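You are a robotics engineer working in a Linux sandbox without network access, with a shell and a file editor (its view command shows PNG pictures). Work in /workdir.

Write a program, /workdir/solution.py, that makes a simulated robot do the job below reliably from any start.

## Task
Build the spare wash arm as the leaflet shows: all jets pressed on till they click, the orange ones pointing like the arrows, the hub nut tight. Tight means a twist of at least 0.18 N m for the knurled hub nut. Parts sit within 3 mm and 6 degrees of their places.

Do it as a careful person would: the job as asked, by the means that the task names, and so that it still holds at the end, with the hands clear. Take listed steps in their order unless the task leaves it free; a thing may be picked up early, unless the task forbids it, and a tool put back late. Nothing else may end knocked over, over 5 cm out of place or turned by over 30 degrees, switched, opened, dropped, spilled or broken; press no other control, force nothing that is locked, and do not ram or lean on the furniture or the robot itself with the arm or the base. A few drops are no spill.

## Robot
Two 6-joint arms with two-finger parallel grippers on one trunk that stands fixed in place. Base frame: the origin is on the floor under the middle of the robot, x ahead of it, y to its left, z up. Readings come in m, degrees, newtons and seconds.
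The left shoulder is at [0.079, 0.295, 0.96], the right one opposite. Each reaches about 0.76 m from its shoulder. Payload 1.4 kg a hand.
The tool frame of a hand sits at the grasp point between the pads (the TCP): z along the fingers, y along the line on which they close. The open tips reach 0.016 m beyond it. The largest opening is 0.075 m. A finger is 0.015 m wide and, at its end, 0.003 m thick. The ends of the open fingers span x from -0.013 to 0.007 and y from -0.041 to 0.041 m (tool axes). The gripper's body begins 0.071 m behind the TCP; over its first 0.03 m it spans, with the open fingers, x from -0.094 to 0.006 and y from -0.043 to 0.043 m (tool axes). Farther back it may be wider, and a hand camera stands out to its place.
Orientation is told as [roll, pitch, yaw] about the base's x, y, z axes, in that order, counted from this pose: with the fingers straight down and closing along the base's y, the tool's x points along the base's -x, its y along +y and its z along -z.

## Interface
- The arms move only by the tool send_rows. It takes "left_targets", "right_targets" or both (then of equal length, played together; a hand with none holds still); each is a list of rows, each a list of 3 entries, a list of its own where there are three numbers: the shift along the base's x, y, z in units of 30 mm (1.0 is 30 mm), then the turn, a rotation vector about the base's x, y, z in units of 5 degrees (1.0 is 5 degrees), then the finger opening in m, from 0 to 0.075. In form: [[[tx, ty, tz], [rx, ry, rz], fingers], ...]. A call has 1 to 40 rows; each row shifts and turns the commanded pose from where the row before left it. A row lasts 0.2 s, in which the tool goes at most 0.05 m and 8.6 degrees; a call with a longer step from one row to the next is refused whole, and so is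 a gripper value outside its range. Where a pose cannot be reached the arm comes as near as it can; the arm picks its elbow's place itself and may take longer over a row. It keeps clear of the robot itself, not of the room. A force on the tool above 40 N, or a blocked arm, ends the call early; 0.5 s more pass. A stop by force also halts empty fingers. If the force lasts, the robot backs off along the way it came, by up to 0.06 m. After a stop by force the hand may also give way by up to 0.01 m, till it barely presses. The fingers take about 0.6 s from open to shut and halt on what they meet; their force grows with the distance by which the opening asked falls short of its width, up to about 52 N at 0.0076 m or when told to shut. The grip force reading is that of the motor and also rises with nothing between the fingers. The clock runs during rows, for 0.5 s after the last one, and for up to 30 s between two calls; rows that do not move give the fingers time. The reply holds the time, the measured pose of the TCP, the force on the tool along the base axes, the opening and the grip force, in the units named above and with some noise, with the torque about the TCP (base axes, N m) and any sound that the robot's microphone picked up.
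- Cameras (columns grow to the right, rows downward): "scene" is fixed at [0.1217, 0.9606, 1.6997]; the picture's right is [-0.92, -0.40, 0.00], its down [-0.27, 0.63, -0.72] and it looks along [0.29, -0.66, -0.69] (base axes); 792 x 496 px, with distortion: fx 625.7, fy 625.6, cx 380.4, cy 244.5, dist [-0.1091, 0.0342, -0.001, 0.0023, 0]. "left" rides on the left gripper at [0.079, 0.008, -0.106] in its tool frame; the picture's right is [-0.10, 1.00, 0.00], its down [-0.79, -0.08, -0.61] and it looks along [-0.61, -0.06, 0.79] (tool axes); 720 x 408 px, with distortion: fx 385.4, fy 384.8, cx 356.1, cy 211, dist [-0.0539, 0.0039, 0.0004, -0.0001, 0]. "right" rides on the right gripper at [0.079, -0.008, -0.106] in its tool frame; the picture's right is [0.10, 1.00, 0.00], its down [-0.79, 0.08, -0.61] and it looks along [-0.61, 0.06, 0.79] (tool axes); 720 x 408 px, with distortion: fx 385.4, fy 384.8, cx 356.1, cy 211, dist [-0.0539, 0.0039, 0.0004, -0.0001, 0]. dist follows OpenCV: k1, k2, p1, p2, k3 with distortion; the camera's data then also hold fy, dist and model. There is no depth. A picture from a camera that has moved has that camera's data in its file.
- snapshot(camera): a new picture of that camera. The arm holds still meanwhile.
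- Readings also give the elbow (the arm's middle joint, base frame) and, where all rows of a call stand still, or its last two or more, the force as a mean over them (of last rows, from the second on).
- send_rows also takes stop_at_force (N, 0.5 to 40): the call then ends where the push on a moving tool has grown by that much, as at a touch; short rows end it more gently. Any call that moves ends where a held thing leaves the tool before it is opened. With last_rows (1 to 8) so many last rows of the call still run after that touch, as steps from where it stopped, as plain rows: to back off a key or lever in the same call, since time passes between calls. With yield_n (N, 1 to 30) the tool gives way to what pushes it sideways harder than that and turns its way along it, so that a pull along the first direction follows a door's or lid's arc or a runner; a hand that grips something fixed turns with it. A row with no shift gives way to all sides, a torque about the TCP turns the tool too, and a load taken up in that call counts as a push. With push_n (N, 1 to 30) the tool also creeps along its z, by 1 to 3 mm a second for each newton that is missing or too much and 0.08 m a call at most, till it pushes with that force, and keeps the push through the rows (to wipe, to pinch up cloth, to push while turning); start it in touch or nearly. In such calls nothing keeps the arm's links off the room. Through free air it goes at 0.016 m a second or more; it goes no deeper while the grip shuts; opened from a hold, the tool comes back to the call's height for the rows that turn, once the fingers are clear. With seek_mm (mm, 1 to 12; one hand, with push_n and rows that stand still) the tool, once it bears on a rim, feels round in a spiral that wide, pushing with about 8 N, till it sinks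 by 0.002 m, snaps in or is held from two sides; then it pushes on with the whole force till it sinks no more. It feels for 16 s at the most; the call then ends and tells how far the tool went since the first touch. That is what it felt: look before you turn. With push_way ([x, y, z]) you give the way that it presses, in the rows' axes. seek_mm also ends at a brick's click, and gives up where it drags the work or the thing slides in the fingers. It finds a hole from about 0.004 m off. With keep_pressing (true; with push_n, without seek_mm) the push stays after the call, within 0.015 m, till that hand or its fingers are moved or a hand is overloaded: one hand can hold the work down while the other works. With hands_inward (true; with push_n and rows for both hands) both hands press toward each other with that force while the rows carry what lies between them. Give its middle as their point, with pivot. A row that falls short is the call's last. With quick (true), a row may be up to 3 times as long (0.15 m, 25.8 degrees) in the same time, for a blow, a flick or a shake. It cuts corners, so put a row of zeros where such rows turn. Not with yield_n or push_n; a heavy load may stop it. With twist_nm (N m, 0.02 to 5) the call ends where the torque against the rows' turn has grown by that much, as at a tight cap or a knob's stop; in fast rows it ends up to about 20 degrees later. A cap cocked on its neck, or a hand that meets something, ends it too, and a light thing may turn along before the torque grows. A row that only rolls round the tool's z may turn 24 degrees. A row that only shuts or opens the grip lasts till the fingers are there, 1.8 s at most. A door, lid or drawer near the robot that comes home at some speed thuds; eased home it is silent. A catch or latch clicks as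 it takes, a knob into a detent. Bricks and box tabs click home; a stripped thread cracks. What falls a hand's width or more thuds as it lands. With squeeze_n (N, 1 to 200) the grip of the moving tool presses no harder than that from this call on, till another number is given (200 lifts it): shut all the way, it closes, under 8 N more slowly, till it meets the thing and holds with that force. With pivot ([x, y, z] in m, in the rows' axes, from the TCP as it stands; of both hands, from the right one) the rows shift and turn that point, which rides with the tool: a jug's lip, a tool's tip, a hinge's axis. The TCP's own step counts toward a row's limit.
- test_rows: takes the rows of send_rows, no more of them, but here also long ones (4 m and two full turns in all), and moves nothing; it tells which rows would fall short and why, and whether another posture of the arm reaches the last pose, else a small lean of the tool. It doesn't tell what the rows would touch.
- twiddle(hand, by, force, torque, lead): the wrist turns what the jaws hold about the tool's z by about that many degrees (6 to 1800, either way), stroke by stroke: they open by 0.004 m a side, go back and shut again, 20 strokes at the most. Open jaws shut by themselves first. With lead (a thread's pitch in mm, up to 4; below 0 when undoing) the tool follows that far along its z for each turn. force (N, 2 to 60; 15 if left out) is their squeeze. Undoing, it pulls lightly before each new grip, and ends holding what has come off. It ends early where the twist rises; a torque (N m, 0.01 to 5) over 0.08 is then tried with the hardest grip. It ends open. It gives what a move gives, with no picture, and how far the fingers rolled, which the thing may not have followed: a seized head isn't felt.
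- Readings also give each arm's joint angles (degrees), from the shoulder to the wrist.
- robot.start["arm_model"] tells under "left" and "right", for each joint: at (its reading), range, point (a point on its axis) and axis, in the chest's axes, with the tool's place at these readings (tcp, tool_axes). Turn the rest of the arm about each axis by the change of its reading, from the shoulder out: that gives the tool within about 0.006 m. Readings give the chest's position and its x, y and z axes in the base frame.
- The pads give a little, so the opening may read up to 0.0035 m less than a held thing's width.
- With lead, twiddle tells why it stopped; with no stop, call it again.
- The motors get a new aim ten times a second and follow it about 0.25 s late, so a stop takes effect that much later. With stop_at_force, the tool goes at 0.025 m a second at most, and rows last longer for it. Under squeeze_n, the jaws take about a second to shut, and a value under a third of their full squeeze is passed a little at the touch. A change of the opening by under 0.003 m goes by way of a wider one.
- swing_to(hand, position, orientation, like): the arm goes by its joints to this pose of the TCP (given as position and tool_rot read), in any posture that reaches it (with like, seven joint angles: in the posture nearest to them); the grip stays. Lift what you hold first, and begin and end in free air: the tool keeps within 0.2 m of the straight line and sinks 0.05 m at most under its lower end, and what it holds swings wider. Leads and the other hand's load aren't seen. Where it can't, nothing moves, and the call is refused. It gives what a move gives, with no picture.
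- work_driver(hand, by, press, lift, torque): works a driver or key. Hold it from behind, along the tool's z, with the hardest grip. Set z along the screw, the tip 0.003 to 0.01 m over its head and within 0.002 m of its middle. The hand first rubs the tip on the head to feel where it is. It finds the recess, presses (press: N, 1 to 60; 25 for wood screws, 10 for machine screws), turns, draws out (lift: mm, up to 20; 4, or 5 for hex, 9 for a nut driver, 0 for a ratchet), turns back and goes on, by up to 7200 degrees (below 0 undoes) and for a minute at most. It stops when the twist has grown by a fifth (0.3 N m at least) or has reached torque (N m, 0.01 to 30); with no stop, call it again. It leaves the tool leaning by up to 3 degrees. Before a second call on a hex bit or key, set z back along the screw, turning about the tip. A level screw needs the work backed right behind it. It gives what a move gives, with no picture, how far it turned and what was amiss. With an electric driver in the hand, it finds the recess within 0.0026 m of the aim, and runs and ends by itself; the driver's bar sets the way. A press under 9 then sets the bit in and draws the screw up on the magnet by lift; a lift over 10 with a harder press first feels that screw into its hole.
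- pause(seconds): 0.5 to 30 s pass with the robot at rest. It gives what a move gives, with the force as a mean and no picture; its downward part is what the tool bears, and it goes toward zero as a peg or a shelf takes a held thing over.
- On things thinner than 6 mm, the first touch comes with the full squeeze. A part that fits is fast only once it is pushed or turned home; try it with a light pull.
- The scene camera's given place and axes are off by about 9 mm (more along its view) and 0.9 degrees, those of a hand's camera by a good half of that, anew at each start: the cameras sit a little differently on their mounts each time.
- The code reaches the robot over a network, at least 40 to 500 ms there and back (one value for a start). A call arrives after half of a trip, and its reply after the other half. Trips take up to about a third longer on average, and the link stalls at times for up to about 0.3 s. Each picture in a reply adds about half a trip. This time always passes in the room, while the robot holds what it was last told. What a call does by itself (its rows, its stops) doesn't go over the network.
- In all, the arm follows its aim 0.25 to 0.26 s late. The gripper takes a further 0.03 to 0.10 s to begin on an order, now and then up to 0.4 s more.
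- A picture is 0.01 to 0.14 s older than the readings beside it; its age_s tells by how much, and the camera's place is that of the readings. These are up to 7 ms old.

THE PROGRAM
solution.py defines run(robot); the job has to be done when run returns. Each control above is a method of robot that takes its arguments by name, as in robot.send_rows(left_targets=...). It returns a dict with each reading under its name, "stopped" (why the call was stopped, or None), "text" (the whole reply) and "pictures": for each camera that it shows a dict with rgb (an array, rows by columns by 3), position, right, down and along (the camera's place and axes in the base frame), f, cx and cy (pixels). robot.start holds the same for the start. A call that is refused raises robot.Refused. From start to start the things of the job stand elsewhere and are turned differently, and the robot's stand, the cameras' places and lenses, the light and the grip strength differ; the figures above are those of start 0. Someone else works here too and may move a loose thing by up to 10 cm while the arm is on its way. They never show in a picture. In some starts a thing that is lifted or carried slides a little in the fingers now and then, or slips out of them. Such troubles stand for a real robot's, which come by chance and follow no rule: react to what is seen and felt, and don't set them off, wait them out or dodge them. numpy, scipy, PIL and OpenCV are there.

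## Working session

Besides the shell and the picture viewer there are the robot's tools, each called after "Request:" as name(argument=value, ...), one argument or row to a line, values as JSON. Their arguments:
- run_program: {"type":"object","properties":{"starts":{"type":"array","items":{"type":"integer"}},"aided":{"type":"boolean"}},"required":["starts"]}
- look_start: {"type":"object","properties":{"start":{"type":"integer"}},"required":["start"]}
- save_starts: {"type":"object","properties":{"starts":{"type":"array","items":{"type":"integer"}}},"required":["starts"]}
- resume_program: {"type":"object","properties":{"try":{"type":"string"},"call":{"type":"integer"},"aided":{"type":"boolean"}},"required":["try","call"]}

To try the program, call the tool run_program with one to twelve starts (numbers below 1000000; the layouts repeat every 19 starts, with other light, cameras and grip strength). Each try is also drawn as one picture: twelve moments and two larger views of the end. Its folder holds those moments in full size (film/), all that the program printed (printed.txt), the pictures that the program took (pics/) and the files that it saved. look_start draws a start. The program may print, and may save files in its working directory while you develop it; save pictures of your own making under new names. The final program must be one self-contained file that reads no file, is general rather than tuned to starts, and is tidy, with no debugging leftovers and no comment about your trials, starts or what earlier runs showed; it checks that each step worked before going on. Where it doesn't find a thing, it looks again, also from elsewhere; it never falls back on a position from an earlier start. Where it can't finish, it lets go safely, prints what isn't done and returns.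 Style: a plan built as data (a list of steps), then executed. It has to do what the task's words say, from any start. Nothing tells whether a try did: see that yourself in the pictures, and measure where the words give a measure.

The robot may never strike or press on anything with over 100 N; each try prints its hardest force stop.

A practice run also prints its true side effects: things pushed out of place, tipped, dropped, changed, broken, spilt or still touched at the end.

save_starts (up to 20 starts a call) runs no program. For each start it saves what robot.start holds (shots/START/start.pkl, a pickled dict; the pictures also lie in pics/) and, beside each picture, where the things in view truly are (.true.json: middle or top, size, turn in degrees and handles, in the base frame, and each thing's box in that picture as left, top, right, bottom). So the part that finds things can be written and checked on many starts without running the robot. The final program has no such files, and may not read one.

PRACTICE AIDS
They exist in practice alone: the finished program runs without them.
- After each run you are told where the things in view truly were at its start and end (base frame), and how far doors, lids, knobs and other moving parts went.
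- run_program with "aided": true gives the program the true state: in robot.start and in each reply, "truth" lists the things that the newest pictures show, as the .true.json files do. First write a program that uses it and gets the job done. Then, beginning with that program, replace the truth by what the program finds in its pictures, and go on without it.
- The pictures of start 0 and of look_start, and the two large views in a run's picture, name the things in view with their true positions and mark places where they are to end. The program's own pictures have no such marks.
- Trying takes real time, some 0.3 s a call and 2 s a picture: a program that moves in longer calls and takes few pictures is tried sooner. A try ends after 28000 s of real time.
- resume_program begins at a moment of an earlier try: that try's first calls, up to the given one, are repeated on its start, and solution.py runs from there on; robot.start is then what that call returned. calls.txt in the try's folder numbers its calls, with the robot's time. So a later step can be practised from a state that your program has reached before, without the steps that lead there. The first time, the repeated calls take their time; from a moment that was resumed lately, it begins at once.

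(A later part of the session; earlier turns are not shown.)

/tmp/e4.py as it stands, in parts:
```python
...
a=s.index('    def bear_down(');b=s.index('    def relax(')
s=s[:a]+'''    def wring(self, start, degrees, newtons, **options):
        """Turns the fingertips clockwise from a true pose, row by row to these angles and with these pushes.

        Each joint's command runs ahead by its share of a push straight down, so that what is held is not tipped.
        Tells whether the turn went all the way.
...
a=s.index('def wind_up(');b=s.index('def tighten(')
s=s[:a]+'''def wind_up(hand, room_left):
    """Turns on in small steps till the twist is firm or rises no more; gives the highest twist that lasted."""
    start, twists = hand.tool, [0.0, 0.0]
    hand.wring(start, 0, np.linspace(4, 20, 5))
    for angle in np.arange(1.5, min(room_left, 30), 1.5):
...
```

View /tmp/a.png

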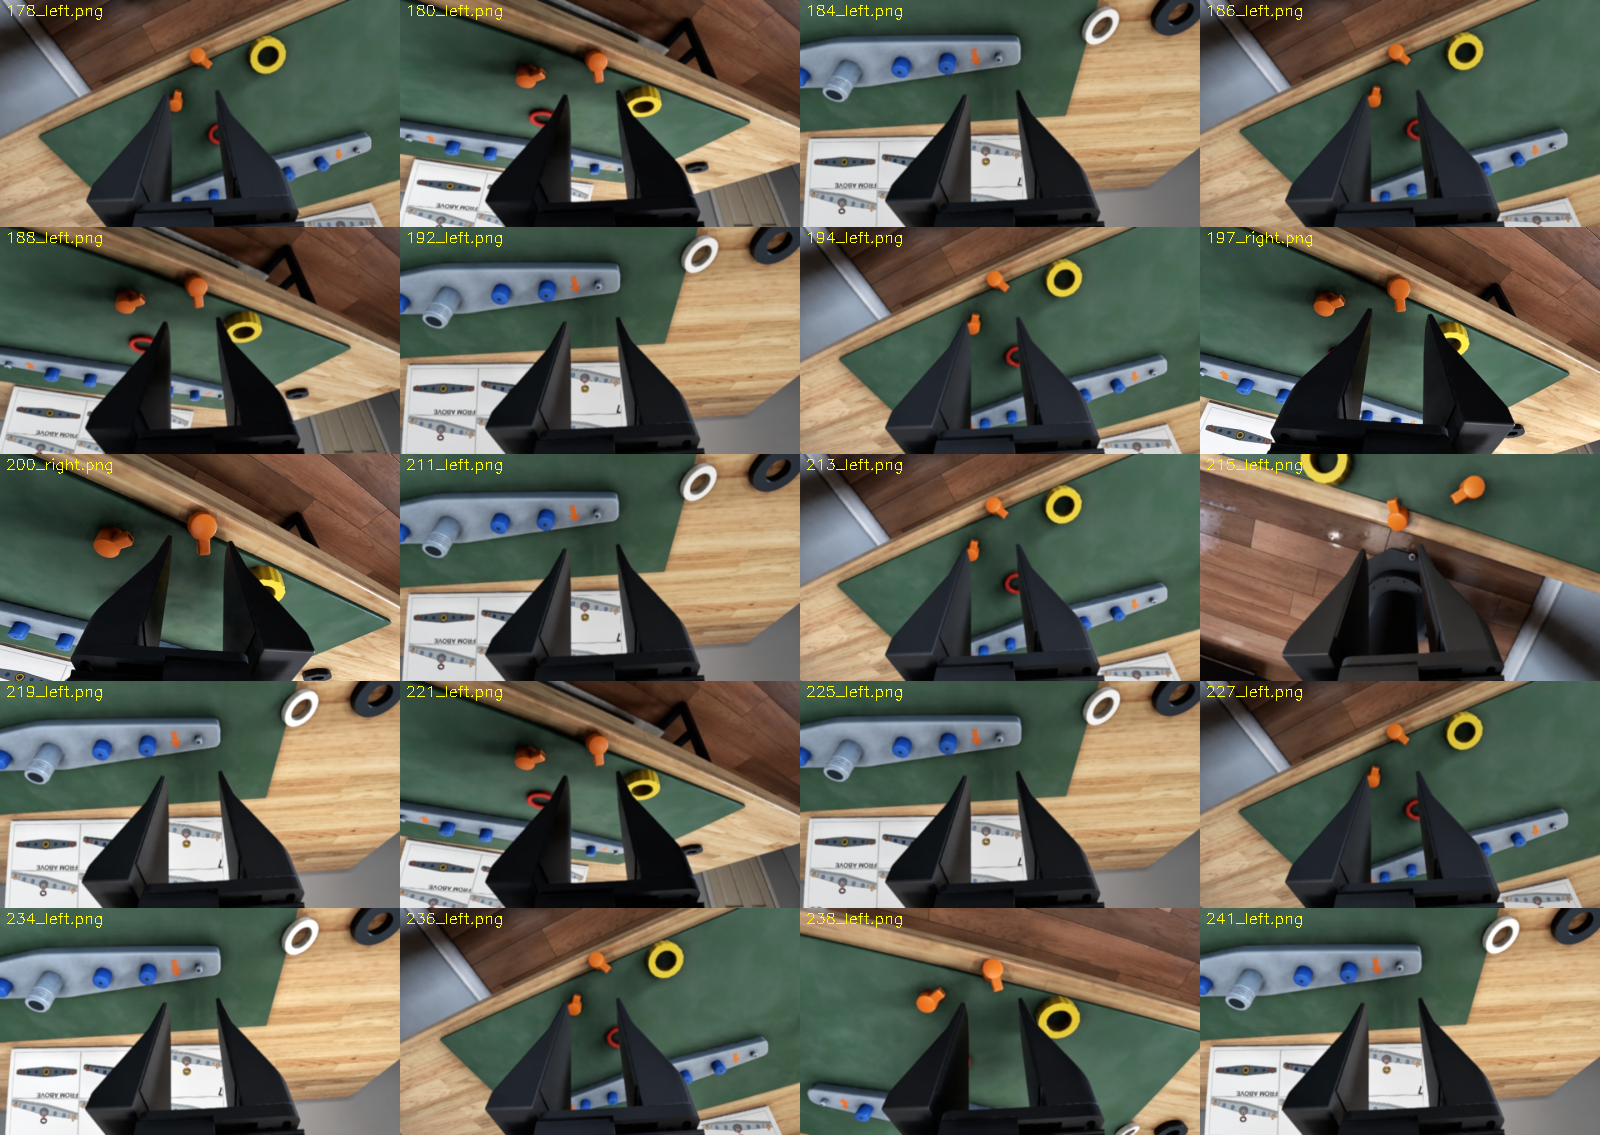

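```bash
cd /workdir; python - <<'E'
import cv2,glob,numpy as np
c={'178_left':(199,57),'180_left':(196,66),'188_left':(196,63),'197_right':(198,66),'200_right':(202,76),'215_left':(196,62),'221_left':(197,66),'238_left':(192,64)}
ims=[]
for k,(x,y) in c.items():
    im=cv2.imread(f'runs/036_start304/pics/{k}.png'); x=int(x*1.8);y=int(y*1.8)
    im=cv2.resize(im[y-50:y+50,x-50:x+50],(400,400),interpolation=cv2.INTER_CUBIC); cv2.putText(im,k,(5,15),0,0.5,(0,255,255),1); ims.append(im)
cv2.imwrite('/tmp/a.png',np.vstack([np.hstack(ims[i:i+4]) for i in range(0,len(ims),4)]))
E
cat dev/p8a_choices.py; sed -n 330,600p dev/p9_skills.py
```

```text
# ---------------------------------------------------------------- choosing grasps, resting spots and the wash arm's station

NEVER = 1000.0
STANDOFF = 0.07

# Tool poses, finger openings and costs, for each of YAWS (counted from the part's heading) and each of TILTS.
Grasps = namedtuple("Grasps", "tools openings cost")
# A grasp that was chosen, and the tool's axes and the spot at which the part is to be let go.
Move = namedtuple("Move", "cost hand tool opening end_axes spot", defaults=(None,))


def heading_of(place):
    """The way that a part's top points if it leans, else the way of its own x."""
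    return np.arctan2(place[1, 2], place[0, 2]) if abs(place[2, 2]) < 0.99 else yaw_of(place)


def tool_yaw(axes):
    return np.arctan2(-axes[0, 1], axes[1, 1])


def grasp_poses(kind, middles, axes, upright=True):
    """The tool poses with these axes that hold a part low between the fingertips."""
    sine = -axes[..., 2, 0]
    across = 0.006 * sine - 0.001
    corner = np.maximum((FINGER_PAD[0, 0] - across) * sine, (FINGER_PAD[1, 0] - across) * sine)
    rise = (0.0008 if kind.bore else 0.005) + corner - (kind.height / 2 if upright else kind.radius)
    return poses(axes, middles + rise[..., None] * UP - across[..., None] * axes[..., 0] - TIP * axes[..., 2])


def backed_off(tools):
    return poses(tools[..., :3, :3], tools[..., :3, 3] - STANDOFF * tools[..., :3, 2])


def reach_cost(hand, tools):
    joints = hand.joints_for(tools)
    cramped = np.maximum(1 - hand.linkage.room(joints) / 0.25, 0)
    return NEVER * (shortfall(hand, tools) > 0) + 3 * cramped ** 2 + 4 * tools[..., 2, 0] ** 2 + 0.3 * joints[..., 5] ** 2


def grasp_table(hand, room, kind, place, hover=0.025):
    """All ways to hold a part at a place."""
    lean = np.cross(UP, place[:3, 2]) * bool(kind.bore)  # a thin ring flips over unless the fingers lean with it
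    frame = pose(middle_of(kind, place), rot(unit(lean) * lean_of(place)))
    tools = frame @ grasp_poses(kind, np.zeros(3), turns(UP, heading_of(place)) @ AXES, kind.bore or abs(place[2, 2]) > 0.7)
    hull = apply(place, part_hull(kind)) - tools[..., None, :3, 3]
    openings = np.minimum(2 * np.abs(hull @ tools[..., :3, 1:2]).max(axis=(-1, -2)) + 0.014 + 0.015 * np.linalg.norm(lean), WIDEST)
    skew = np.abs(tools[..., :3, 1] @ place[:3, 2])
    by_the_ends = (skew > 0.98) & (not kind.bore)
    cost = reach_cost(hand, tools) + np.where(by_the_ends, 20, 8 * skew + NEVER * (skew > 0.4))
    for tried in hand.tried:
        cost += 3 * (np.linalg.norm(tools[..., :3, 3] - tried[:3, 3], axis=-1) < 0.02) * (np.sum(tools[..., :3, :3] * tried[:3, :3], axis=(-1, -2)) > 2.8)
    for other in (backed_off(tools), poses(tools[..., :3, :3], tools[..., :3, 3] + UP * hover)):
        cost += NEVER * (shortfall(hand, other) > 0.02)
    some = cost < NEVER
    if some.any():
        floor, rest = room.clearance(tools[some], hand_points(openings[some]))
        floor = np.minimum(floor, room.clearance(tools[some], hand_points(2 * kind.radius))[0])
        lift = np.maximum(0.0005 - floor, 0)
        tools[some, 2, 3] += lift
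        cost[some] += 4 * np.maximum(1 - rest / 0.012, 0) ** 2 + NEVER * (rest < 0.002)
        cost[some] += 10 * lift / kind.height + NEVER * (lift > 0.55 * kind.height)
    return Grasps(tools, openings, cost)


def best_of(costs):
    return np.unravel_index(np.argmin(costs), costs.shape)


def nozzle_cost(kind):
    """A drive jet goes on only with its nozzle standing out between the fingers."""
    return NEVER * (np.abs(np.sin(YAWS)) > 0.1)[:, None] * (kind is DRIVE_JET)


def seat_table(hand, room, kind, seat):
    """For each way of holding a part, the cost of bringing it to a seat, and the tool's axes there."""
    tools, _, cost = grasp_table(hand, room, kind, seat, hover=0.07 if kind.bore else 0.04)
    axes = tools[..., :3, :3]
    if kind is DRIVE_JET:
        return cost + nozzle_cost(kind), axes
    each = cost.argmin(axis=0), np.arange(len(TILTS))
    return np.broadcast_to(cost[each], cost.shape), np.broadcast_to(axes[each], axes.shape)


def direct_move(bench, part, seat):
    """The best way to take a part straight to its seat."""
    room, moves = room_on(bench, but=part), []
    for hand in bench.hands:
        tools, openings, cost = grasp_table(hand, room, part.kind, part.place)
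        seat_cost, axes = seat_table(hand, room, part.kind, seat)
        cost = cost + seat_cost + NEVER * (part.stance != "flat") + 0.5 * hand.parked
        best = best_of(cost)
        moves.append(Move(cost[best], hand, tools[best], openings[best], axes[best]))
    return min(moves, key=lambda move: move.cost)


def free_spots(room, kind, reserved=()):
    """Level spots on the board or the table with room for a part, and what speaks against each."""
    radius = 0.02 if kind is DRIVE_JET else kind.radius
    across = np.arange(radius + 0.012 - BOARD_HALF[1], 0.12, 0.02)
    local = np.stack(np.meshgrid(np.arange(-0.42, 0.43, 0.02), across, 0), axis=-1).reshape(-1, 3)
    spots = apply(room.board, local)
    spots[:, 2] = ground(room.board, spots)
    level = ground(room.board, spots, radius + 0.025) == ground(room.board, spots, -radius - 0.01)
    posts = np.vstack([room.posts, np.reshape(reserved, (-1, 4))])
    space = (np.linalg.norm(spots[:, None, :2] - posts[:, :2], axis=-1) - posts[:, 2]).min(axis=1) - radius
    cost = 4 * np.maximum(1 - space / 0.04, 0) ** 2 + 30 * np.maximum(-0.12 - local[:, 1], 0) + 0.5 * (np.abs(local[:, 0]) > BOARD_HALF[0])
    return spots[level & (space > 0.015)], cost[level & (space > 0.015)]


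def spot_table(hand, kind, spots):
    """The cost of holding a part at each spot, for each of YAWS and TILTS."""
    cost = np.full((len(spots),) + AXES.shape[:2], NEVER)
    near = np.linalg.norm((spots - hand.linkage.foot)[:, :2], axis=1) < 0.6
    tools = grasp_poses(kind, spots[near, None, None] + UP * kind.height / 2, AXES)
    cost[near] = reach_cost(hand, tools) + NEVER * (shortfall(hand, backed_off(tools)) > 0.02) + NEVER * (TILTS > 0.62)
    return cost


def onward_costs(spot_tables, held_costs):
    """For each spot and each heading of a part there, the least cost of what is next done with it."""
    return np.min([(np.roll(table, -turn, axis=1) + costs[turn]).min(axis=2)
                   for table, costs in zip(spot_tables, held_costs) for turn in range(len(YAWS))], axis=0)


def rest_pose(kind, held, axes, spot):
    """The tool pose with these axes that brings a held part down on a spot."""
    place = pose(matrix=axes) @ held
    return pose(spot + UP * half_height(kind, place) - middle_of(kind, place), axes)


def is_clear(hand, room, tool, opening):
    floor, rest = room.clearance(tool[None], hand_points(opening))
    return floor[0] > -0.003 and rest[0] > 0.006 and shortfall(hand, tool) < 0.02


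def relay_move(bench, part, seat, reserved=()):
    """The best way, or None, to set a part down elsewhere: upright if it can be, and so that it goes on to its seat from there."""
    kind, room = part.kind, room_on(bench, but=part)
    spots, spot_cost = free_spots(room, kind, reserved)
    tables = [spot_table(hand, kind, spots) for hand in bench.hands]
    detour = 25 + 30 * np.linalg.norm(spots - seat[:3, 3], axis=1)[:, None]
    when_upright = np.minimum(onward_costs(tables, [seat_table(hand, Room(room.board, []), kind, seat)[0] for hand in bench.hands]), detour)
    rightable = ((np.cos(YAWS) < -0.999)[:, None] & (TILTS > 0.5)) | ((np.cos(YAWS) > 0.999)[:, None] & (TILTS < -0.5))
    when_lying = 45 + np.minimum(onward_costs(tables, [NEVER * ~rightable] * 2), detour)
    yaws, options = np.arange(len(YAWS)), []
    for hand, table in zip(bench.hands, tables):
        grasps = grasp_table(hand, room, kind, part.place)
        pinch = 4.0 * (np.abs(grasps.tools[..., :3, 1] @ part.place[:3, 0]) > 0.25) * (kind is DRIVE_JET)
        leans = np.arccos(np.clip((part.place[:3, 2] @ grasps.tools[..., :3, :3]) @ AXES[0, :, 2].T, -1, 1))
        for ending, onward in ((6 * leans + NEVER * (leans > 0.62), when_upright), (NEVER * (np.abs(leans - np.pi / 2) > 0.5), when_lying)):
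            holding = (grasps.cost + pinch)[..., None] + ending
            for yaw in np.flatnonzero(holding.min(axis=(1, 2)) < NEVER):
                cost = table + holding[yaw].min(axis=0) + (onward[:, yaws - yaw] + spot_cost[:, None])[..., None]
                cost += (3 * np.linalg.norm(spots - part.place[:3, 3], axis=1) + 0.5 * hand.parked)[:, None, None]
                flat = cost.reshape(len(spots), -1)
                for spot in np.argsort(flat.min(axis=1))[:12]:
                    end = best_of(cost[spot])
                    start = yaw, holding[yaw, :, end[1]].argmin()
                    options.append(Move(cost[spot][end], hand, grasps.tools[start], grasps.openings[start], AXES[end], spots[spot]))
    for move in sorted(options, key=lambda move: move.cost):
        if move.cost < NEVER and is_clear(move.hand, room, rest_pose(kind, inv(move.tool) @ part.place, move.end_axes, move.spot), move.opening):
            return move
    return None


def nearest_rest(bench, hand):
    """The tool's axes and the spot for setting a held part down close by."""
    kind, held, _ = hand.load
    room = room_on(bench)
    spots, spot_cost = free_spots(room, kind)
    leans = np.arccos(np.clip(AXES[0, :, 2] @ held[:3, 2], -1, 1))
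    cost = spot_table(hand, kind, spots) + 10 * leans + np.abs(wrap(YAWS - tool_yaw(hand.tool)))[:, None]
    cost += (spot_cost + 10 * np.linalg.norm(spots - hand.tool[:3, 3], axis=1))[:, None, None]
    options = [(AXES[best_of(cost[spot])], spots[spot]) for spot in np.argsort(cost.min(axis=(1, 2)))]
    return next((option for option in options if is_clear(hand, room, rest_pose(kind, held, *option), hand.width + 0.014)), options[0])


def span(hand, tilt, height):
    """How far from its shoulder a hand works at a height, with the fingers leaned by tilt."""
    distances = np.arange(0.4, 0.75, 0.002)
    tools = poses(tool_axes(0, tilt), hand.linkage.foot * (1, 1, 0) + np.outer(distances, (1, 0, 0)) + UP * height)
    return distances[shortfall(hand, tools) == 0].max(initial=0.4)


def within_reach(bench, washes, points, tilt, margin):
    """For each place of the wash arm, whether all these points of it are in some hand's reach."""
    places = np.asarray(points) @ np.swapaxes(washes[:, :3, :3], 1, 2) + washes[:, None, :3, 3]
    near = [np.linalg.norm((places - hand.linkage.foot)[..., :2], axis=-1) < span(hand, tilt, places[0, 0, 2]) - margin for hand in bench.hands]
    return np.any(near, axis=0).all(axis=1)


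def blockers(bench, station):
    """The loose parts in the wash arm's way to a station."""
    way, found = between(bench.wash, station, np.linspace(0, 1, 8)), []
    for part in bench.parts():
        posts = np.array(part_posts(part.kind, part.place))
        along, across = np.abs([apply(inv(wash), posts[:, :3])[:, :2] for wash in way]).T
        space = (np.maximum(across - blade_width(np.minimum(along, 0.2)), along - 0.2) - posts[:, 2:3]).min(axis=0)
        if space.min() < min(0.014, space[0] - 0.002):
            found.append(part)
    return found


def best_station(bench, points, tilt):
    """A place for the wash arm, along the board, with these points in reach and little in the way."""
    yaw = yaw_of(bench.wash) - wrap(2 * (yaw_of(bench.wash) - yaw_of(bench.board))) / 2
    local = np.stack(np.meshgrid(np.arange(-0.17, 0.171, 0.01), np.arange(-0.145, 0.1, 0.005), 0), axis=-1).reshape(-1, 3)
    stations = poses(rot((0, 0, yaw)), apply(bench.board, local))
    stations = stations[within_reach(bench, stations, points, tilt, 0.008)]
    if not len(stations):
        raise Trouble("no place on the board is near enough")
    cost = 10 * np.linalg.norm(stations[:, :3, 3] - bench.wash[:3, 3], axis=1)
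    cost += 15 * np.maximum(np.abs(apply(inv(bench.board), stations[:, :3, 3])[:, 0]) - 0.075, 0)
    return stations[np.argmin(cost + [len(blockers(bench, station)) for station in stations])]
def rim_over(kind, seat):
    """How high the top of the peg or the hub stands over a seat."""
    return (HUB_TOP if kind.bore else PEG_TOP) - seat[2, 3]


class Fitting:
    """A held part on its way down a peg or the hub."""

    def __init__(self, bench, hand, seat, yaw):
        self.bench, self.hand, self.seat, self.yaw, self.kind = bench, hand, seat, yaw, hand.load.kind
        self.rim, self.aside = rim_over(self.kind, seat), np.zeros(3)

    def target(self, height=0.0):
        return shifted(self.bench.wash @ self.seat, self.aside + UP * height)

    def goal(self, height):
        target, back = self.target(height), inv(self.hand.load.place)
        spin = 0 if self.kind is DRIVE_JET else self.yaw - tool_yaw(target @ back)
        return target @ flat_pose(0, 0, 0, spin) @ back

    def offset(self):
        """The step from the seat to the held part."""
        return gap(self.target(), self.hand.tool @ self.hand.load.place)

    def entered(self):
        return self.offset()[2] < self.rim - ENTERED or self.bench.clicked

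    def centred(self):
        return np.hypot(*self.offset()[:2]) < (0.002 if self.kind.bore else 0.0015)

    def look(self):
        if "load" not in self.bench.watch(self.hand).made_out:
            raise Trouble(f"the {self.kind.name} was not made out in the fingers")

    def step_to(self, height, free=True):
        weights = CENTRING[:5] + (0.03,) if self.kind is DRIVE_JET else CENTRING
        self.hand.trim(self.goal(height), self.hand.load.place[:3, 3], weights, free)

    def line_up(self, free):
        self.hand.line(self.goal(self.rim + 0.014), 0.008, free)
        self.look()
        for height in (0.009, 0.005):
            self.step_to(self.rim + height)
        self.look()
        for _ in range(5):
            offset = self.offset()
            if np.hypot(*offset[:2]) < 0.001 and (self.kind is not DRIVE_JET or abs(offset[5]) < np.radians(1.5)):
                break
            self.step_to(self.rim + 0.004)

    def sink(self):
        """Lowers the part from just over the rim, and leans on it only while it is centred."""
        for _ in range(3):
            self.step_to(self.rim - ENTERED, free=False)
            for _ in range(5):
                if self.entered() or not self.centred() or self.hand.push > 7:
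                    break
                self.hand.lean_on(0.004)
            if self.entered() or self.centred():
                return

    def enter(self):
        """Gets the part over the rim of its peg or the hub."""
        travel(self.bench, self.hand, self.goal(self.rim + 0.03))
        self.look()
        tips = apply(inv(self.hand.load.place), FINGER_PAD[:2])[:, 2].min()
        if tips < (-0.003 if self.kind.bore else 0.0) or max(shortfall(self.hand, self.goal(h)) for h in (0, self.rim + 0.014)) > 0.05:
            raise Trouble(f"the {self.kind.name} sits badly in the fingers")
        felt = 0
        for number in range(len(FEELERS) + 2):
            self.aside = self.hand.tool[:3, :3] @ FEELERS[felt % len(FEELERS)] * (1, 1, 0)
            self.line_up(free=number == 0)
            self.sink()
            self.bench.belief.loosen("wash", 0.001, 0.5)
            if self.entered():
                return
            felt += self.centred()
        raise Trouble(f"the {self.kind.name} did not go on")

    def press(self, done, most):
        """Presses in small steps till done, with no more than so many newtons."""
        for _ in range(14):
            if done() or self.hand.push > most:
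                break
            self.hand.lean_on(0.005)
        return done()

    def click_home(self):
        self.press(lambda: self.bench.clicked and self.hand.push > 8, 22 if self.bench.retries else 14)
        if not self.bench.clicked and self.offset()[2] > 0.002:
            raise Trouble(f"the {self.kind.name} did not go down")

    def slide_home(self):
        """Slides a ring down the hub; where it catches, eases off and centres it again."""
        low = self.rim - ENTERED if self.kind is NUT else 0.002
        for _ in range(3):
            if self.kind is not NUT:
                self.hand.line(self.goal(0), 0.006, free=False)
            if self.press(lambda: self.offset()[2] < low and self.hand.push > 4, 14):
                return
            self.hand.relax()
            height = self.offset()[2] + 0.003
            self.look()
            for _ in range(2):
                self.step_to(height, free=False)
        raise Trouble(f"the {self.kind.name} stuck on the hub")


def fetch(bench, kind, seat):
    """Gets a part into a hand so that it can go on its seat."""
    for _ in range(5):
        look_for(bench, kind)
        part = min(bench.parts(kind), key=lambda part: apply(inv(bench.wash), part.place[:3, 3])[0])
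        move = direct_move(bench, part, bench.wash @ seat)
        if move.cost < NEVER:
            pick(bench, move, part)
            return Fitting(bench, move.hand, seat, tool_yaw(move.end_axes))
        relay(bench, part, bench.wash @ seat)
    raise Trouble(f"the {kind.name} could not be brought within reach")


def part_on(bench, kind, seat):
    """Looks at a peg or the hub from aslant; gives the place of the part that is on it, or None."""
    point = apply(bench.wash, seat[:3, 3])
    hand = bench.nearest_hand(point)
    travel(bench, hand, view_pose(hand, point, 0.25, bench.board[2, 3] + 0.11, circle(0.7, 24)[0] - UP))
    picture = bench.watch(hand)
    for share, looseness in ((0, 1), (0.4, 1), (0.8, 1), (1, 3)):
        higher = shifted(seat, UP * share * rim_over(kind, seat))
        step = bench.inspect(picture, kind, higher, looseness)
        if step is not None:
            return higher @ nudge(step)
    return None


def is_down(kind, seat, place):
    """Whether a part has gone as far down its peg or the hub as it should by pressing."""
    allowed = rim_over(kind, seat) - ENTERED + 0.002 if kind is NUT else 0.003 if kind.bore else 0.0015
    return place is not None and place[2, 3] - seat[2, 3] < allowed


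def put_on(bench, kind, seat, left):
    """Takes a part, loose or left on its peg or the hub, and presses it down; gives its place as then seen, or None."""
    if left is None:
        keep_in_reach(bench, kind)
        fitting = fetch(bench, kind, seat)
    else:
        hand, held = take_hold(bench, kind, left)
        hand.load = Load(kind, held, held)
        fitting = Fitting(bench, hand, seat, tool_yaw(hand.tool))
    if left is None or not fitting.entered():
        fitting.enter()
    if kind.bore:
        fitting.slide_home()
    else:
        fitting.click_home()
    felt = shifted(seat, UP * fitting.offset()[2] * (kind is NUT))
    let_go(fitting.hand)
    bench.belief.loosen("wash", 0.0015, 0.7)
    bench.mounted.append((kind, felt))
    try:
        back_off(fitting.hand, 0.055 if kind.bore else 0.04)
        step = bench.inspect(bench.watch(fitting.hand), kind, felt)
    finally:
        bench.mounted.pop()
    return None if step is None else felt @ nudge(step)


def fit_part(bench, kind, along, height):
    """Puts a part on its seat and makes sure that it is there."""
    seat = seat_for(bench, kind, along, height)
    place = before = part_on(bench, kind, seat) if bench.retries else None
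    if not (is_down(kind, seat, before) if kind.bore else bench.clicked):
        place = put_on(bench, kind, seat, before)
    if kind.bore and not is_down(kind, seat, place):
        raise Trouble(f"the {kind.name} does not sit on its place")
    if not kind.bore and not bench.clicked:
        if bench.retries < 3 or not (is_down(kind, seat, before) and is_down(kind, seat, place)):
            raise Trouble(f"the {kind.name} did not click")
        print(f"  the {kind.name} is down and has been pressed again, but no click was heard")
    bench.mounted.append((kind, shifted(seat, UP * (place[2, 3] - height)) if kind is NUT else seat))
    for hand in bench.hands:
        hand.snaps = 0


# ---------------------------------------------------------------- tightening the nut

# N m as read: what is aimed at, and what is still above the task's 0.18 with the wrist's own friction taken off.
FIRM, ENOUGH = 0.42, 0.32
STROKE = 170


def measure_nut(bench, hand):
    """Looks at the nut between the open fingers and notes its height on the hub."""
    kind, seat = bench.mounted[-1]
    step = bench.inspect(bench.watch(hand), kind, seat)
    if step is None:
        raise Trouble("the nut is not seen on the hub")
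    bench.mounted[-1] = kind, shifted(seat, UP * step[2])
    return seat[2, 3] + step[2]


def wind_up(hand, room_left):
    """Turns on in small steps till the twist is firm or rises no more; gives the highest twist that lasted."""
    start, twists = hand.tool, [0.0, 0.0]
    hand.wring(start, 0, np.linspace(4, 20, 5))
    for angle in np.arange(1.5, min(room_left, 30), 1.5):
        hand.wring(start, [angle], 20)
        twists.append(hand.twist)
        levelled = angle > 14 and np.mean(twists[-4:]) < np.mean(twists[-8:-4]) + 0.01
        if min(twists[-2:]) > FIRM or twists[-1] > 1.5 * FIRM or levelled:
            break
    return np.minimum(twists[1:], twists[:-1]).max()


def stroke(hand, nearly_down):
    """Turns the held nut on by a stroke, or back where it binds too early; gives the twist reached."""
    start = hand.tool
    hand.wring(start, 0, np.linspace(3, 15, 5))
    if hand.wring(start, np.linspace(0, STROKE, 58 if nearly_down else 35)[1:], 15, twist_nm=0.15):
        return 0.0
    turned = np.degrees(gap(start, hand.tool)[5])
    if nearly_down:
        return wind_up(hand, STROKE + 20 - turned)
    hand.wring(start, np.arange(turned, -20, -5), 8, twist_nm=0.5)
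    return 0.0


def tighten(bench, height):
    """Screws the nut down stroke by stroke, pressing on it so that the wash arm stays put."""
    reach_hub(bench)
    hand = bench.nearest_hand(bench.wash[:3, 3])

    def goal():
        towards = bench.wash[:3, 3] - hand.linkage.foot
        return pose(apply(bench.wash, (0, 0, height + 0.005 + TIP)), tool_axes(np.arctan2(towards[1], towards[0]) + np.radians(STROKE / 2), 0))

    hand.opening = 2 * NUT.radius + 0.014
    travel(bench, hand, raised(hand, goal(), goal()[2, 3] + 0.03))
    for _ in range(14):
        nearly_down = measure_nut(bench, hand) < height + 0.005
        hand.line(goal(), 0.008)
        settle(hand, goal(), 0.0012)
        hand.grip(0.0)
        if abs(hand.width - 2 * NUT.radius) > 0.004:
            raise Trouble("the fingers missed the nut")
        twist = stroke(hand, nearly_down)
        let_go(hand)
        bench.belief.loosen("wash", 0.002, 6 if twist else 2)
        if twist > ENOUGH:
            back_off(hand, 0.04)
            if measure_nut(bench, hand) > height + 0.003:
                raise Trouble("the nut jams before it is down")
            print(f"The hub nut holds {twist:.2f} N m.")
            return
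        hand.line(goal())
    raise Trouble("the nut does not get tight")


def clear_hands(bench):
    for hand in bench.hands:
        if hand.load:
            set_down(bench, hand, *nearest_rest(bench, hand))
        park(bench, hand)
```

View /tmp/a.png

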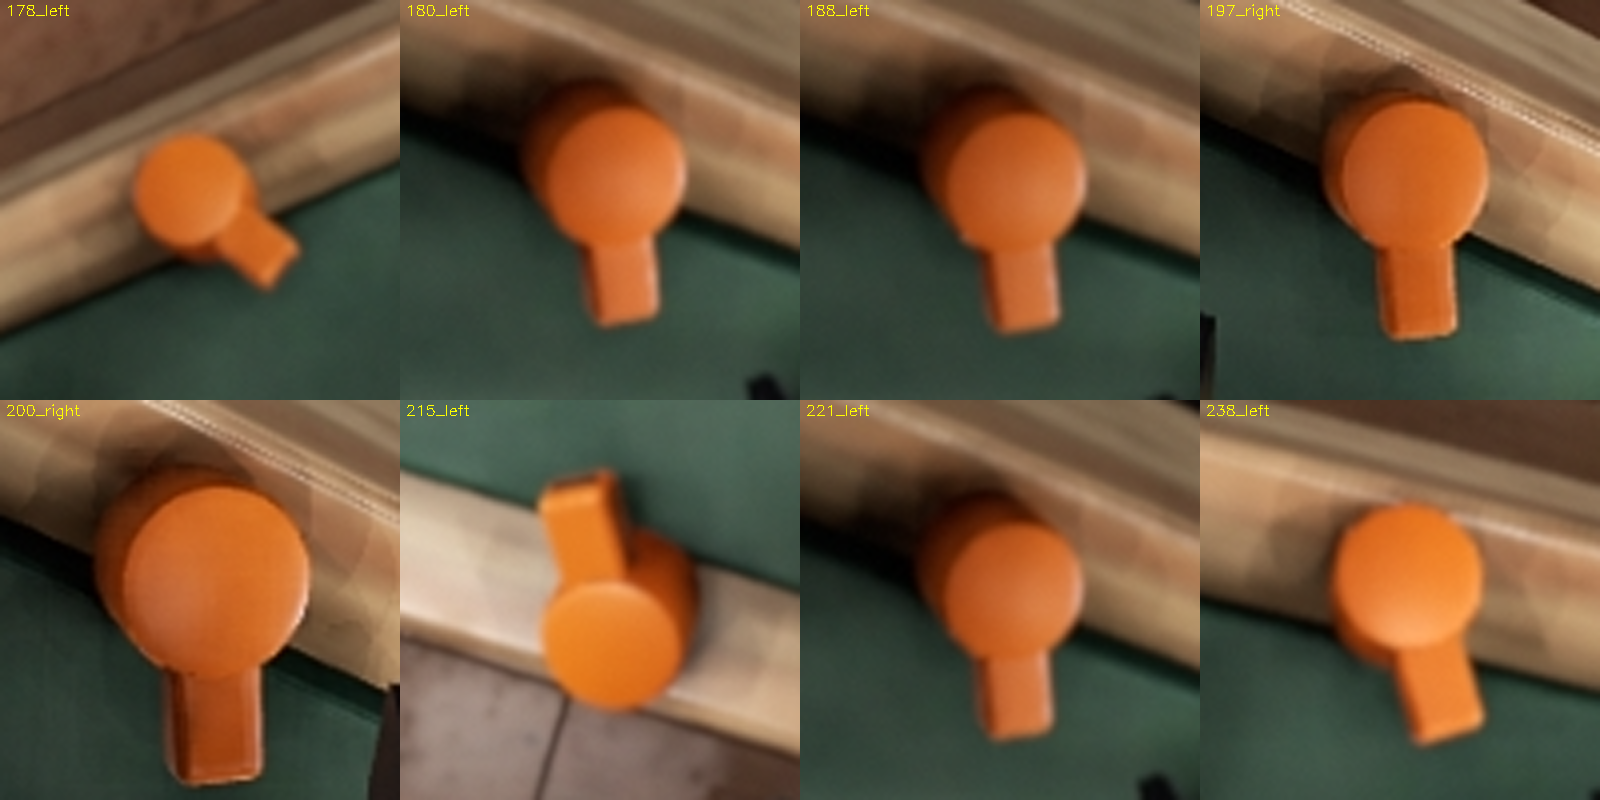

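```bash
cd /workdir; cat dev/harness.py; cat dev/inject.py; cat dev/load.py; ls runs/035_start237 runs/035_start233 | head -60
```

```text
exec(open('/workdir/dev/load.py').read())
import traceback
_run=run;LOG=open('log.txt','w');G={}
def log(*a,**k): print(*a,file=LOG,flush=True,**k)
class Spy:
    def __init__(s,robot): s.robot=robot;s.start=robot.start;s.Refused=robot.Refused;s.T=[];s.n=0;s.pics=0;s.t=0
    def __getattr__(s,name):
        f=getattr(s.robot,name)
        def g(**k):
            r=f(**k);s.n+=1;s.t=r.get('time_s',s.t)
            if name=='snapshot': s.T=r.get('truth') or [];s.pics+=1
            ex=[l for l in r['text'].split('\n') if l and not l.startswith(('left_','right_','chest','time_s','truth')) and 'joints allow' not in l]
            if ex and name!='snapshot': log('      >',s.n,' | '.join(ex)[:300])
            return r
        return g
MM=np.r_[[1e3]*3,[57.3]*3]
def overlay(tag):
    b,h,p=G['bench'],G.get('hand'),G.get('pic')
    if p is None: return
    c=p.clear.copy();p.clear[:]=1;im=draw(p,b.model('wash'),inv(p.camera)@b.wash,2);draw(p,board_edges,inv(p.camera)@b.board,2,im)
    for q in b.parts(): draw(p,partial(part_edges,q.kind),inv(p.camera)@q.place,2,im,(255,255,0))
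    if G.get('load'): draw(p,partial(part_edges,G['load'].kind),inv(h.mount)@G['load'].place,2,im,(0,255,0))
    p.clear=c;cv2.imwrite(f'o{G["spy"].n:04d}_{tag}.jpg',im)
def wrapf(owner,name,before=None,after=None):
    f=owner[name] if isinstance(owner,dict) else getattr(owner,name)
    def g(*a,**k):
        before and before(*a,**k);r=f(*a,**k);after and after(r,*a,**k);return r
    owner.__setitem__(name,g) if isinstance(owner,dict) else setattr(owner,name,g)
_g=globals()
def pp(part): return f'{part.kind.name} {part.stance} {part.score:.2f} {part.place[:3,3]*1e3} h{np.degrees(heading_of(part.place)):.0f}'
def ax(a): return f'y{np.degrees(tool_yaw(a)):.0f} t{np.degrees(np.arcsin(-a[2,0])):.0f}'
def tr(kind,near=None):
    T=G['spy'].T;W=[t for t in T if 'wash arm' in t['name']];out=[]
    for t in T:
        if W and kind.name.split()[-1] in t['name'] and kind.name.split()[0] in t['name']:
            c=apply(inv(flat_pose(*W[0]['centre'][:2],0.748,np.radians(W[0]['yaw']))),t['centre'])
            if abs(c[1])<0.02 and abs(c[0])<0.2: out.append(f"[{c[0]*1e3:.1f} {c[1]*1e3:.1f} {c[2]*1e3:.0f}] y{t['yaw']-W[0]['yaw']:.0f} T{t['tilt']}")
    return out
ST=open('states.pkl','wb')
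def keep(**k): pickle.dump(k,ST);ST.flush()
def after_look(r,b,h):
    G.update(pic=r,hand=h,load=h.load);s=G['spy'];keep(what='look',n=s.n,k=s.pics,side=h.side,state=G['before'],truth=s.T,caller=[f.name for f in traceback.extract_stack() if f.name not in('g','<lambda>','after_look')][-3:])
    f=G.get('fitting')
    if f and h.load and f.hand is h and np.linalg.norm(f.offset()[:2])<0.02: log('      look',s.n,f.offset()*MM,'true',[t for t in tr(f.kind) if abs(float(t[1:].split()[0])-f.seat[0,3]*1e3)<15])
wrapf(Bench,'look',lambda b,h:G.update(before=dump(b)),after_look)
wrapf(Fitting,'__init__',after=lambda r,f,*a:G.update(fitting=f))
def after_send(r,h,*a,**k):
    f=G.get('fitting')
    if f and h.load and f.hand is h and np.linalg.norm(f.offset()[:2])<0.02: log('        ',G['spy'].n,[x.name for x in traceback.extract_stack() if x.name in('trim','line','lean_on','relax','go','bear_down')],f.offset()*MM,'F',np.array(h.reply[h.side+'_ft_force']))
wrapf(Hand,'send',after=after_send)
JL=open('joints.pkl','wb')
def b_send(h,aims,**k): G['js']=dict(side=h.side,before=h.joints.copy(),aim0=h.linkage.inverse(h.aim),aims=h.linkage.inverse(np.array(aims)),opt=k,caller=[x.name for x in traceback.extract_stack() if x.name not in('g','<lambda>','b_send')][-4:],load=h.load and h.load.kind.name)
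def a_send(r,h,aims,**k):
    pickle.dump(dict(G['js'],n=G['spy'].n,whole=r,after=h.joints.copy(),F=h.reply[h.side+'_ft_force'],T=h.reply[h.side+'_wrist_torque'],target=G.pop('target',None)),JL);JL.flush()
    if 'stroke' in G['js']['caller'] or 'wind_up' in G['js']['caller']: log('      st',G['spy'].n,G['js']['caller'][-1],'push',h.push,'twist',h.twist,'roll',round(np.degrees(h.joints[5]),1),'aim',round(np.degrees(h.linkage.inverse(h.aim)[5]),1))
wrapf(Hand,'send',b_send,a_send)
wrapf(Hand,'lead',lambda h,path,free=True:G.update(target=(np.array(path[-1]),free)))
wrapf(Bench,'fit',after=lambda r,b,h,p,n:r.support<0.75 and r.count>25 and log('      fit',G['spy'].n,n,round(r.support,2),r.count,round(r.strain,1)))
wrapf(Bench,'inspect',after=lambda r,b,p,k,s,*a:log('    inspect',G['spy'].n,k.name,None if r is None else r*MM,round(s[2,3]*1e3,1),tr(k)))
wrapf(_g,'pick',lambda b,m,p:log('  pick',G['spy'].n,m.hand.side,pp(p),f'cost {m.cost:.1f}',ax(m.tool),'->',ax(m.end_axes),m.spot is not None and m.spot*1e3),lambda r,b,m,p:log('    width',m.hand.width))
wrapf(_g,'settle',after=lambda r,*a,**k:r>0.0016 and log('    settle',round(r*1e3,1)))
wrapf(_g,'slide_wash',lambda b,s:log('  slide',G['spy'].n,b.wash[:3,3]*1e3,'->',s[:3,3]*1e3),lambda r,b,s:log('    now',gap(s,b.wash)*MM))
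wrapf(_g,'look_at',lambda b,h,p,*a:log('    look_at',h.side,p*1e3))
wrapf(_g,'make_room',lambda b,p:log('  make_room',G['spy'].n,pp(p)))
wrapf(_g,'look_closely',after=lambda r,b,p:log('    ends',G['spy'].n,pp(p),'->',pp(r)))
wrapf(Fitting,'line_up',after=lambda r,f,**k:log('    lined',G['spy'].n,f.offset()*MM,'inhand',gap(f.hand.load.grasped,f.hand.load.place)*MM))
wrapf(Fitting,'press',after=lambda r,f,*a:log('    pressed',r,(f.hand.tool@f.hand.load.place-f.bench.wash@f.seat)[:3,3]*1e3,ax(f.hand.tool),round(f.offset()[5]*57.3,1),'F',f.hand.push))
wrapf(_g,'wind_up',after=lambda r,*a:log('    wind',r))
_attempt=attempt
def attempt(robot,action,*a):
    try: action(*a)
    except (Trouble,robot.Refused) as e:
        log('  TROUBLE',G['spy'].n,e);print(G['spy'].n,e);overlay('trouble');return False
    return True
wrapf(_g,'carry_out',lambda r,b,s:(G.update(bench=b,fitting=None),keep(what='step',n=G['spy'].n,name=s.name,state=dump(b)),log(f'{s.name} [{G["spy"].n} calls {G["spy"].t:.0f}s cpu {time.process_time():.0f}]')),lambda r,ro,b,s:'look' in s.name and log(*[pp(p) for p in b.parts()],sep='\n'))
def run(robot):
    G['spy']=spy=Spy(robot);t0=time.time();first=None;opt=eval(open('/workdir/dev/options.py').read())
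    if robot.start['time_s']>1:
        R=records(glob.glob(f"/workdir/runs/{opt['resume'][0]}*")[0]);r=[r for r in R if r['what']=='step' and r['n']==opt['resume'][1]][-1]
        spy.start=R[0]['start'];spy.n=r['n'];first=r['name']
    keep(what='start',start=spy.start,resumed=bool(first));bench=Bench(spy);plan=make_plan(bench)
    if opt.get('inject'): exec(open('/workdir/dev/inject.py').read(),globals())
    if first: restore(bench,r['state']);plan=plan[[s.name for s in plan].index(first):]
    for step in plan[:opt.get('steps',99)]:
        if not carry_out(spy,bench,step): print('NOT DONE',step.name);attempt(spy,clear_hands,bench);break
    print('end',spy.n,'calls',spy.pics,'pics',round(time.time()-t0),'s real',round(time.process_time()),'cpu; votes',round(bench.arrow_votes))
START=int(os.getcwd().split('start')[-1]) if 'start' in os.getcwd() else 0;ONCE=set()
def once(key):
    if key in ONCE: return False
    ONCE.add(key);print('INJECT',G['spy'].n,key);log('INJECT',G['spy'].n,key);return True
if START==231:
    _click=Fitting.click_home
    def click_home(f):
        if not f.bench.clicked and once(('no click',round(f.seat[0,3],3))): return
        _click(f)
    Fitting.click_home=click_home
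if START==232:
    _look_for=look_for
    def look_for(b,kind):
        _look_for(b,kind)
        if kind is ROUND_JET and len(b.mounted)==1 and once('neighbour'):
            p=b.parts(DRIVE_JET)[0];make_room(b,p._replace(place=shifted(p.place,(0,0.035,0))))
        if kind is ROUND_JET and len(b.mounted)==3 and once('slide'):
            p=b.parts(DRIVE_JET)[0];keep_=b.loose;b.loose=[q for q in b.loose if np.linalg.norm((b.board@q.place)[:3,3]-apply(b.wash,(0.1,-0.04,0)))>0.066]
            make_room(b,p._replace(place=b.wash@pose((0.1,-0.04,0))));b.loose=keep_
if START==233:
    _enter=Fitting.enter
    def enter(f):
        if f.kind in(DRIVE_JET,COLLAR) and once(('lost',f.kind.name)):
            w=f.bench.wash;f.bench.belief.put('wash',w[0,3]-0.04,w[1,3]+0.05,yaw_of(w)+0.15)
        _enter(f)
    Fitting.enter=enter
if START==234:
    TRIES=2
    def enter(f): raise Trouble('injected')
    Fitting.enter=enter
if START in(235,236,237):
    _enter=Fitting.enter
    def enter(f):
        if (f.kind.bore or len(f.bench.mounted) in(1,4,5)) and once(('drop',len(f.bench.mounted))):
            h=f.hand;travel(f.bench,h,shifted(f.goal(f.rim+0.03),{235:(0,0,0),236:(-0.012,0.008,0),237:(0.012,-0.02,0)}[START]))
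            load,h.load=h.load,None;h.grip(h.width+0.02);h.load=load;h.grip(0.0)
        _enter(f)
    Fitting.enter=enter
import glob,pickle,time,sys,os
os.environ['OMP_NUM_THREADS']='1';os.environ['OPENBLAS_NUM_THREADS']='1'
for _f in sorted(glob.glob('/workdir/dev/p[0-9]*_*.py')):
    if not _f.endswith('0.py'): exec(compile(open(_f).read(),_f,'exec'))
np.set_printoptions(precision=2,suppress=True,linewidth=200)
def draw(pic,model,place,z=1,im=None,col=(255,0,255)):
    if im is None: im=cv2.resize(np.ascontiguousarray(pic.rgb[...,::-1]).astype(np.uint8),None,fx=z,fy=z,interpolation=cv2.INTER_CUBIC)
    for u in pic.outline(model,place)[1]: cv2.circle(im,tuple(int(round(v)) for v in (u+.5)*z-.5),0 if z<3 else 1,col,-1)
    return im
def crop(im,c,r):
    im=cv2.copyMakeBorder(im,r,r,r,r,cv2.BORDER_CONSTANT); x,y=int(np.clip(c[0],0,im.shape[1]-2*r)),int(np.clip(c[1],0,im.shape[0]-2*r))
    return im[y:y+2*r,x:x+2*r].copy()
def grid(ims,n,out='/tmp/a.png'):
    ims=list(ims)
    while len(ims)%n: ims.append(ims[0]*0)
    cv2.imwrite(out,np.vstack([np.hstack(ims[i:i+n]) for i in range(0,len(ims),n)]))
import copy
def _plain(o):
    if isinstance(o,Kind): return ('KIND',o.name)
    if isinstance(o,(Sighting,Load)): return (type(o).__name__,[_plain(v) for v in o])
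    if isinstance(o,tuple): return ('T',[_plain(v) for v in o])
    if isinstance(o,list): return [_plain(v) for v in o]
    if isinstance(o,dict) and NUT in o: return ('KINDS',list(o.values()))
    return copy.deepcopy(o)
def _back(o):
    if isinstance(o,tuple):
        if o[0]=='KINDS': return dict(zip(STOCK,o[1]))
        if o[0]=='KIND': return [k for k in STOCK if k.name==o[1]][0]
        v=[_back(x) for x in o[1]];return tuple(v) if o[0]=='T' else globals()[o[0]](*v)
    if isinstance(o,list): return [_back(v) for v in o]
    return copy.deepcopy(o)
def dump(b):
    f=lambda o,no:{k:_plain(v) for k,v in o.__dict__.items() if k not in no}
    d=dict(bench=f(b,('belief','hands')),belief=f(b.belief,('linkages',)),hands=[f(h,('robot','belief','linkage','reply')) for h in b.hands])
    for h,e in zip(b.hands,d['hands']): e['reply']={k:v for k,v in h.reply.items() if k!='pictures'}
    return d
def restore(b,d):
    for o,e in zip([b,b.belief]+b.hands,[d['bench'],d['belief']]+d['hands']): o.__dict__.update({k:_back(v) for k,v in e.items()})
    return b
def records(folder):
    out=[]
    with open(folder+'/states.pkl','rb') as f:
        while True:
            try: out.append(pickle.load(f))
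            except Exception: return out
class Still:
    def __init__(s,start): s.start=start
def looks(folder):
    """Yields (record, bench before the look, hand, picture data) of a run."""
    import json
    R=records(folder);F=sorted((f for f in glob.glob(folder+'/pics/*.png') if '/000_' not in f),key=lambda f:int(os.path.basename(f).split('_')[0]))
    F=F[len(F)-max([r['k'] for r in R if r['what']=='look']+[0]):] if R[0].get('resumed') else F
    for r in R[1:]:
        if r['what']!='look': continue
        def get(r=r):
            f=F[r['k']-1];data=json.load(open(f[:-3]+'json'));data['rgb']=cv2.imread(f)[...,::-1].copy()
            robot=Still(R[0]['start']);robot.snapshot=lambda camera:dict(text='',pictures={camera:data})
            b=restore(Bench(robot),r['state']);return b,b.hands[r['side']=='right']
        yield r,get
def sends(folder):
    out=[]
    with open(folder+'/joints.pkl','rb') as f:
        while True:
            try: out.append(pickle.load(f))
            except Exception: return out
runs/035_start233:
calls.txt
film.png
joints.pkl
log.txt
o0098_trouble.jpg
o0272_trouble.jpg
o0333_trouble.jpg
o0394_trouble.jpg
o0455_trouble.jpg
o0516_trouble.jpg
o0577_trouble.jpg
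o0638_trouble.jpg
o0699_trouble.jpg
printed.txt
solution.py
states.pkl

runs/035_start237:
calls.txt
film.png
joints.pkl
log.txt
o0065_trouble.jpg
o0182_trouble.jpg
o0254_trouble.jpg
o0265_trouble.jpg
o0332_trouble.jpg
o0394_trouble.jpg
o0454_trouble.jpg
o0478_trouble.jpg
o0517_trouble.jpg
o0702_trouble.jpg
o0846_trouble.jpg
o0989_trouble.jpg
o1129_trouble.jpg
o1268_trouble.jpg
o1404_trouble.jpg
o1563_trouble.jpg
o1727_trouble.jpg
printed.txt
solution.py
states.pkl
```

```bash
cd /workdir; grep -n -i "crack\|inject" runs/035_start237/log.txt | head; grep -c "" runs/035_start237/log.txt; grep -n "tighten\|hub nut" runs/035_start237/log.txt | cut -c1-220 | head -40
```

```text
56:INJECT 62 ('drop', 1)
142:INJECT 179 ('drop', 4)
185:INJECT 251 ('drop', 5)
227:INJECT 329 ('drop', 6)
261:INJECT 391 ('drop', 7)
295:INJECT 451 ('drop', 8)
335:INJECT 514 ('drop', 9)
717
27:hub nut flat 0.77 [ 365.35 -254.89  741.58] h0
330:put on the hub nut [506 calls 853s cpu 136]
331:  pick 506 right hub nut flat 0.77 [ 365.64 -252.95  741.05] h0 cost 2.2 y40 t25 -> y41 t25 False
336:  TROUBLE 517 the hub nut slipped out of the fingers
337:    inspect 523 hub nut None 44.0 []
338:    inspect 523 hub nut None 50.4 []
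339:    inspect 523 hub nut None 56.8 []
340:    inspect 523 hub nut None 60.0 []
342:    ends 527 hub nut leaning 0.78 [483.54  44.03 756.79] h-4 -> hub nut leaning 0.84 [482.56  45.73 758.71] h-4
343:  pick 527 left hub nut leaning 0.84 [482.56  45.73 758.71] h-4 cost 3.2 y-30 t11 -> y-10 t35 [530.62 220.1  749.32]
345:  pick 541 left hub nut flat 0.77 [526.29 219.01 749.32] h0 cost 0.2 y-10 t5 -> y-29 t5 False
362:    inspect 564 hub nut [ 0.53  0.43  0.23 -0.04  0.06  0.  ] 43.1 ['[0.0 1.0 52] y240 T180']
363:tighten the hub nut [564 calls 957s cpu 152]
364:    inspect 566 hub nut [ 0.32  0.53  0.21 -0.09  0.17 -0.  ] 43.3 ['[0.0 1.0 52] y240 T180']
367:    inspect 576 hub nut [-0.73  0.07 -0.18 -0.24 -0.23 -0.  ] 43.5 ['[-1.0 -1.0 52] y72 T180']
370:    inspect 585 hub nut [-0.51  0.5   0.11 -0.4  -0.05 -0.  ] 43.3 ['[0.0 0.0 52] y263 T180']
373:    inspect 595 hub nut [-0.33  0.84 -0.05 -0.39 -0.15 -0.  ] 43.4 ['[0.0 1.0 52] y96 T180']
376:    inspect 605 hub nut [-0.18  0.51 -0.11 -0.19  0.04  0.  ] 43.4 ['[1.0 0.0 52] y-72 T180']
379:    inspect 614 hub nut [-0.84 -0.24  0.33 -0.19 -0.23  0.  ] 43.3 ['[-1.0 -0.0 52] y121 T180']
382:    inspect 623 hub nut [-0.69  0.1   0.06 -0.15 -0.19 -0.  ] 43.6 ['[0.0 0.0 52] y-47 T180']
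385:    inspect 632 hub nut [-0.24 -0.19 -0.28 -0.13 -0.13 -0.  ] 43.7 ['[1.0 -1.0 52] y145 T180']
388:    inspect 641 hub nut [-0.67 -0.07 -0.04 -0.25 -0.08 -0.  ] 43.4 ['[0.0 0.0 52] y-23 T180']
391:    inspect 651 hub nut [ 0.03  0.35 -0.06 -0.13  0.1   0.  ] 43.3 ['[0.0 0.0 52] y169 T180']
394:    inspect 662 hub nut [-0.39  1.09  0.28 -0.52 -0.11  0.  ] 43.3 ['[-0.0 1.0 52] y2 T180']
397:    inspect 672 hub nut [-0.65  0.46 -0.06 -0.06 -0.08  0.  ] 43.6 ['[-1.0 -0.0 52] y193 T180']
400:    inspect 681 hub nut [-0.26  0.09 -0.24 -0.29  0.08 -0.  ] 43.5 ['[0.0 -1.0 52] y26 T180']
403:    inspect 692 hub nut [-0.03  0.13  0.13 -0.1  -0.08  0.  ] 43.3 ['[0.0 0.0 52] y217 T180']
407:    inspect 706 hub nut [-0.32  0.09  0.26 -0.25  0.06 -0.  ] 43.4 ['[0.0 -0.0 52] y48 T180']
410:    inspect 717 hub nut [-0.54  0.79  0.08 -0.38 -0.12  0.  ] 43.6 ['[-0.0 1.0 52] y238 T180']
413:    inspect 726 hub nut [-0.23 -0.2  -0.35 -0.07  0.04 -0.  ] 43.7 ['[0.0 -0.0 52] y71 T180']
416:    inspect 735 hub nut [-0.6   0.06  0.24 -0.22 -0.19  0.  ] 43.4 ['[0.0 0.0 52] y262 T180']
419:    inspect 744 hub nut [-0.47  0.13 -0.27 -0.08  0.04  0.  ] 43.6 ['[0.0 0.0 52] y94 T180']
422:    inspect 754 hub nut [-0.41  0.66 -0.11 -0.4  -0.06  0.  ] 43.3 ['[0.0 0.0 52] y-74 T180']
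425:    inspect 764 hub nut [-0.41 -0.24 -0.08 -0.06  0.05 -0.  ] 43.2 ['[0.0 -1.0 52] y118 T180']
428:    inspect 777 hub nut [-0.25  0.76  0.04 -0.31 -0.09  0.  ] 43.2 ['[0.0 0.0 52] y-50 T180']
431:    inspect 786 hub nut [-0.38 -0.03 -0.02 -0.27 -0.    0.  ] 43.2 ['[0.1 -1.0 52] y142 T180']
434:    inspect 795 hub nut [-0.44  0.07  0.21 -0.09 -0.11 -0.  ] 43.2 ['[0.0 0.0 52] y-26 T180']
437:    inspect 805 hub nut [-0.51  0.09  0.03 -0.11  0.14 -0.  ] 43.4 ['[0.0 0.0 52] y166 T180']
440:    inspect 814 hub nut [ 0.06  0.05 -0.16 -0.11  0.15  0.  ] 43.4 ['[1.1 -0.9 52] y-3 T180']
443:    inspect 827 hub nut [-0.81  0.2   0.26 -0.07 -0.05 -0.  ] 43.3 ['[0.0 0.0 52] y189 T180']
```

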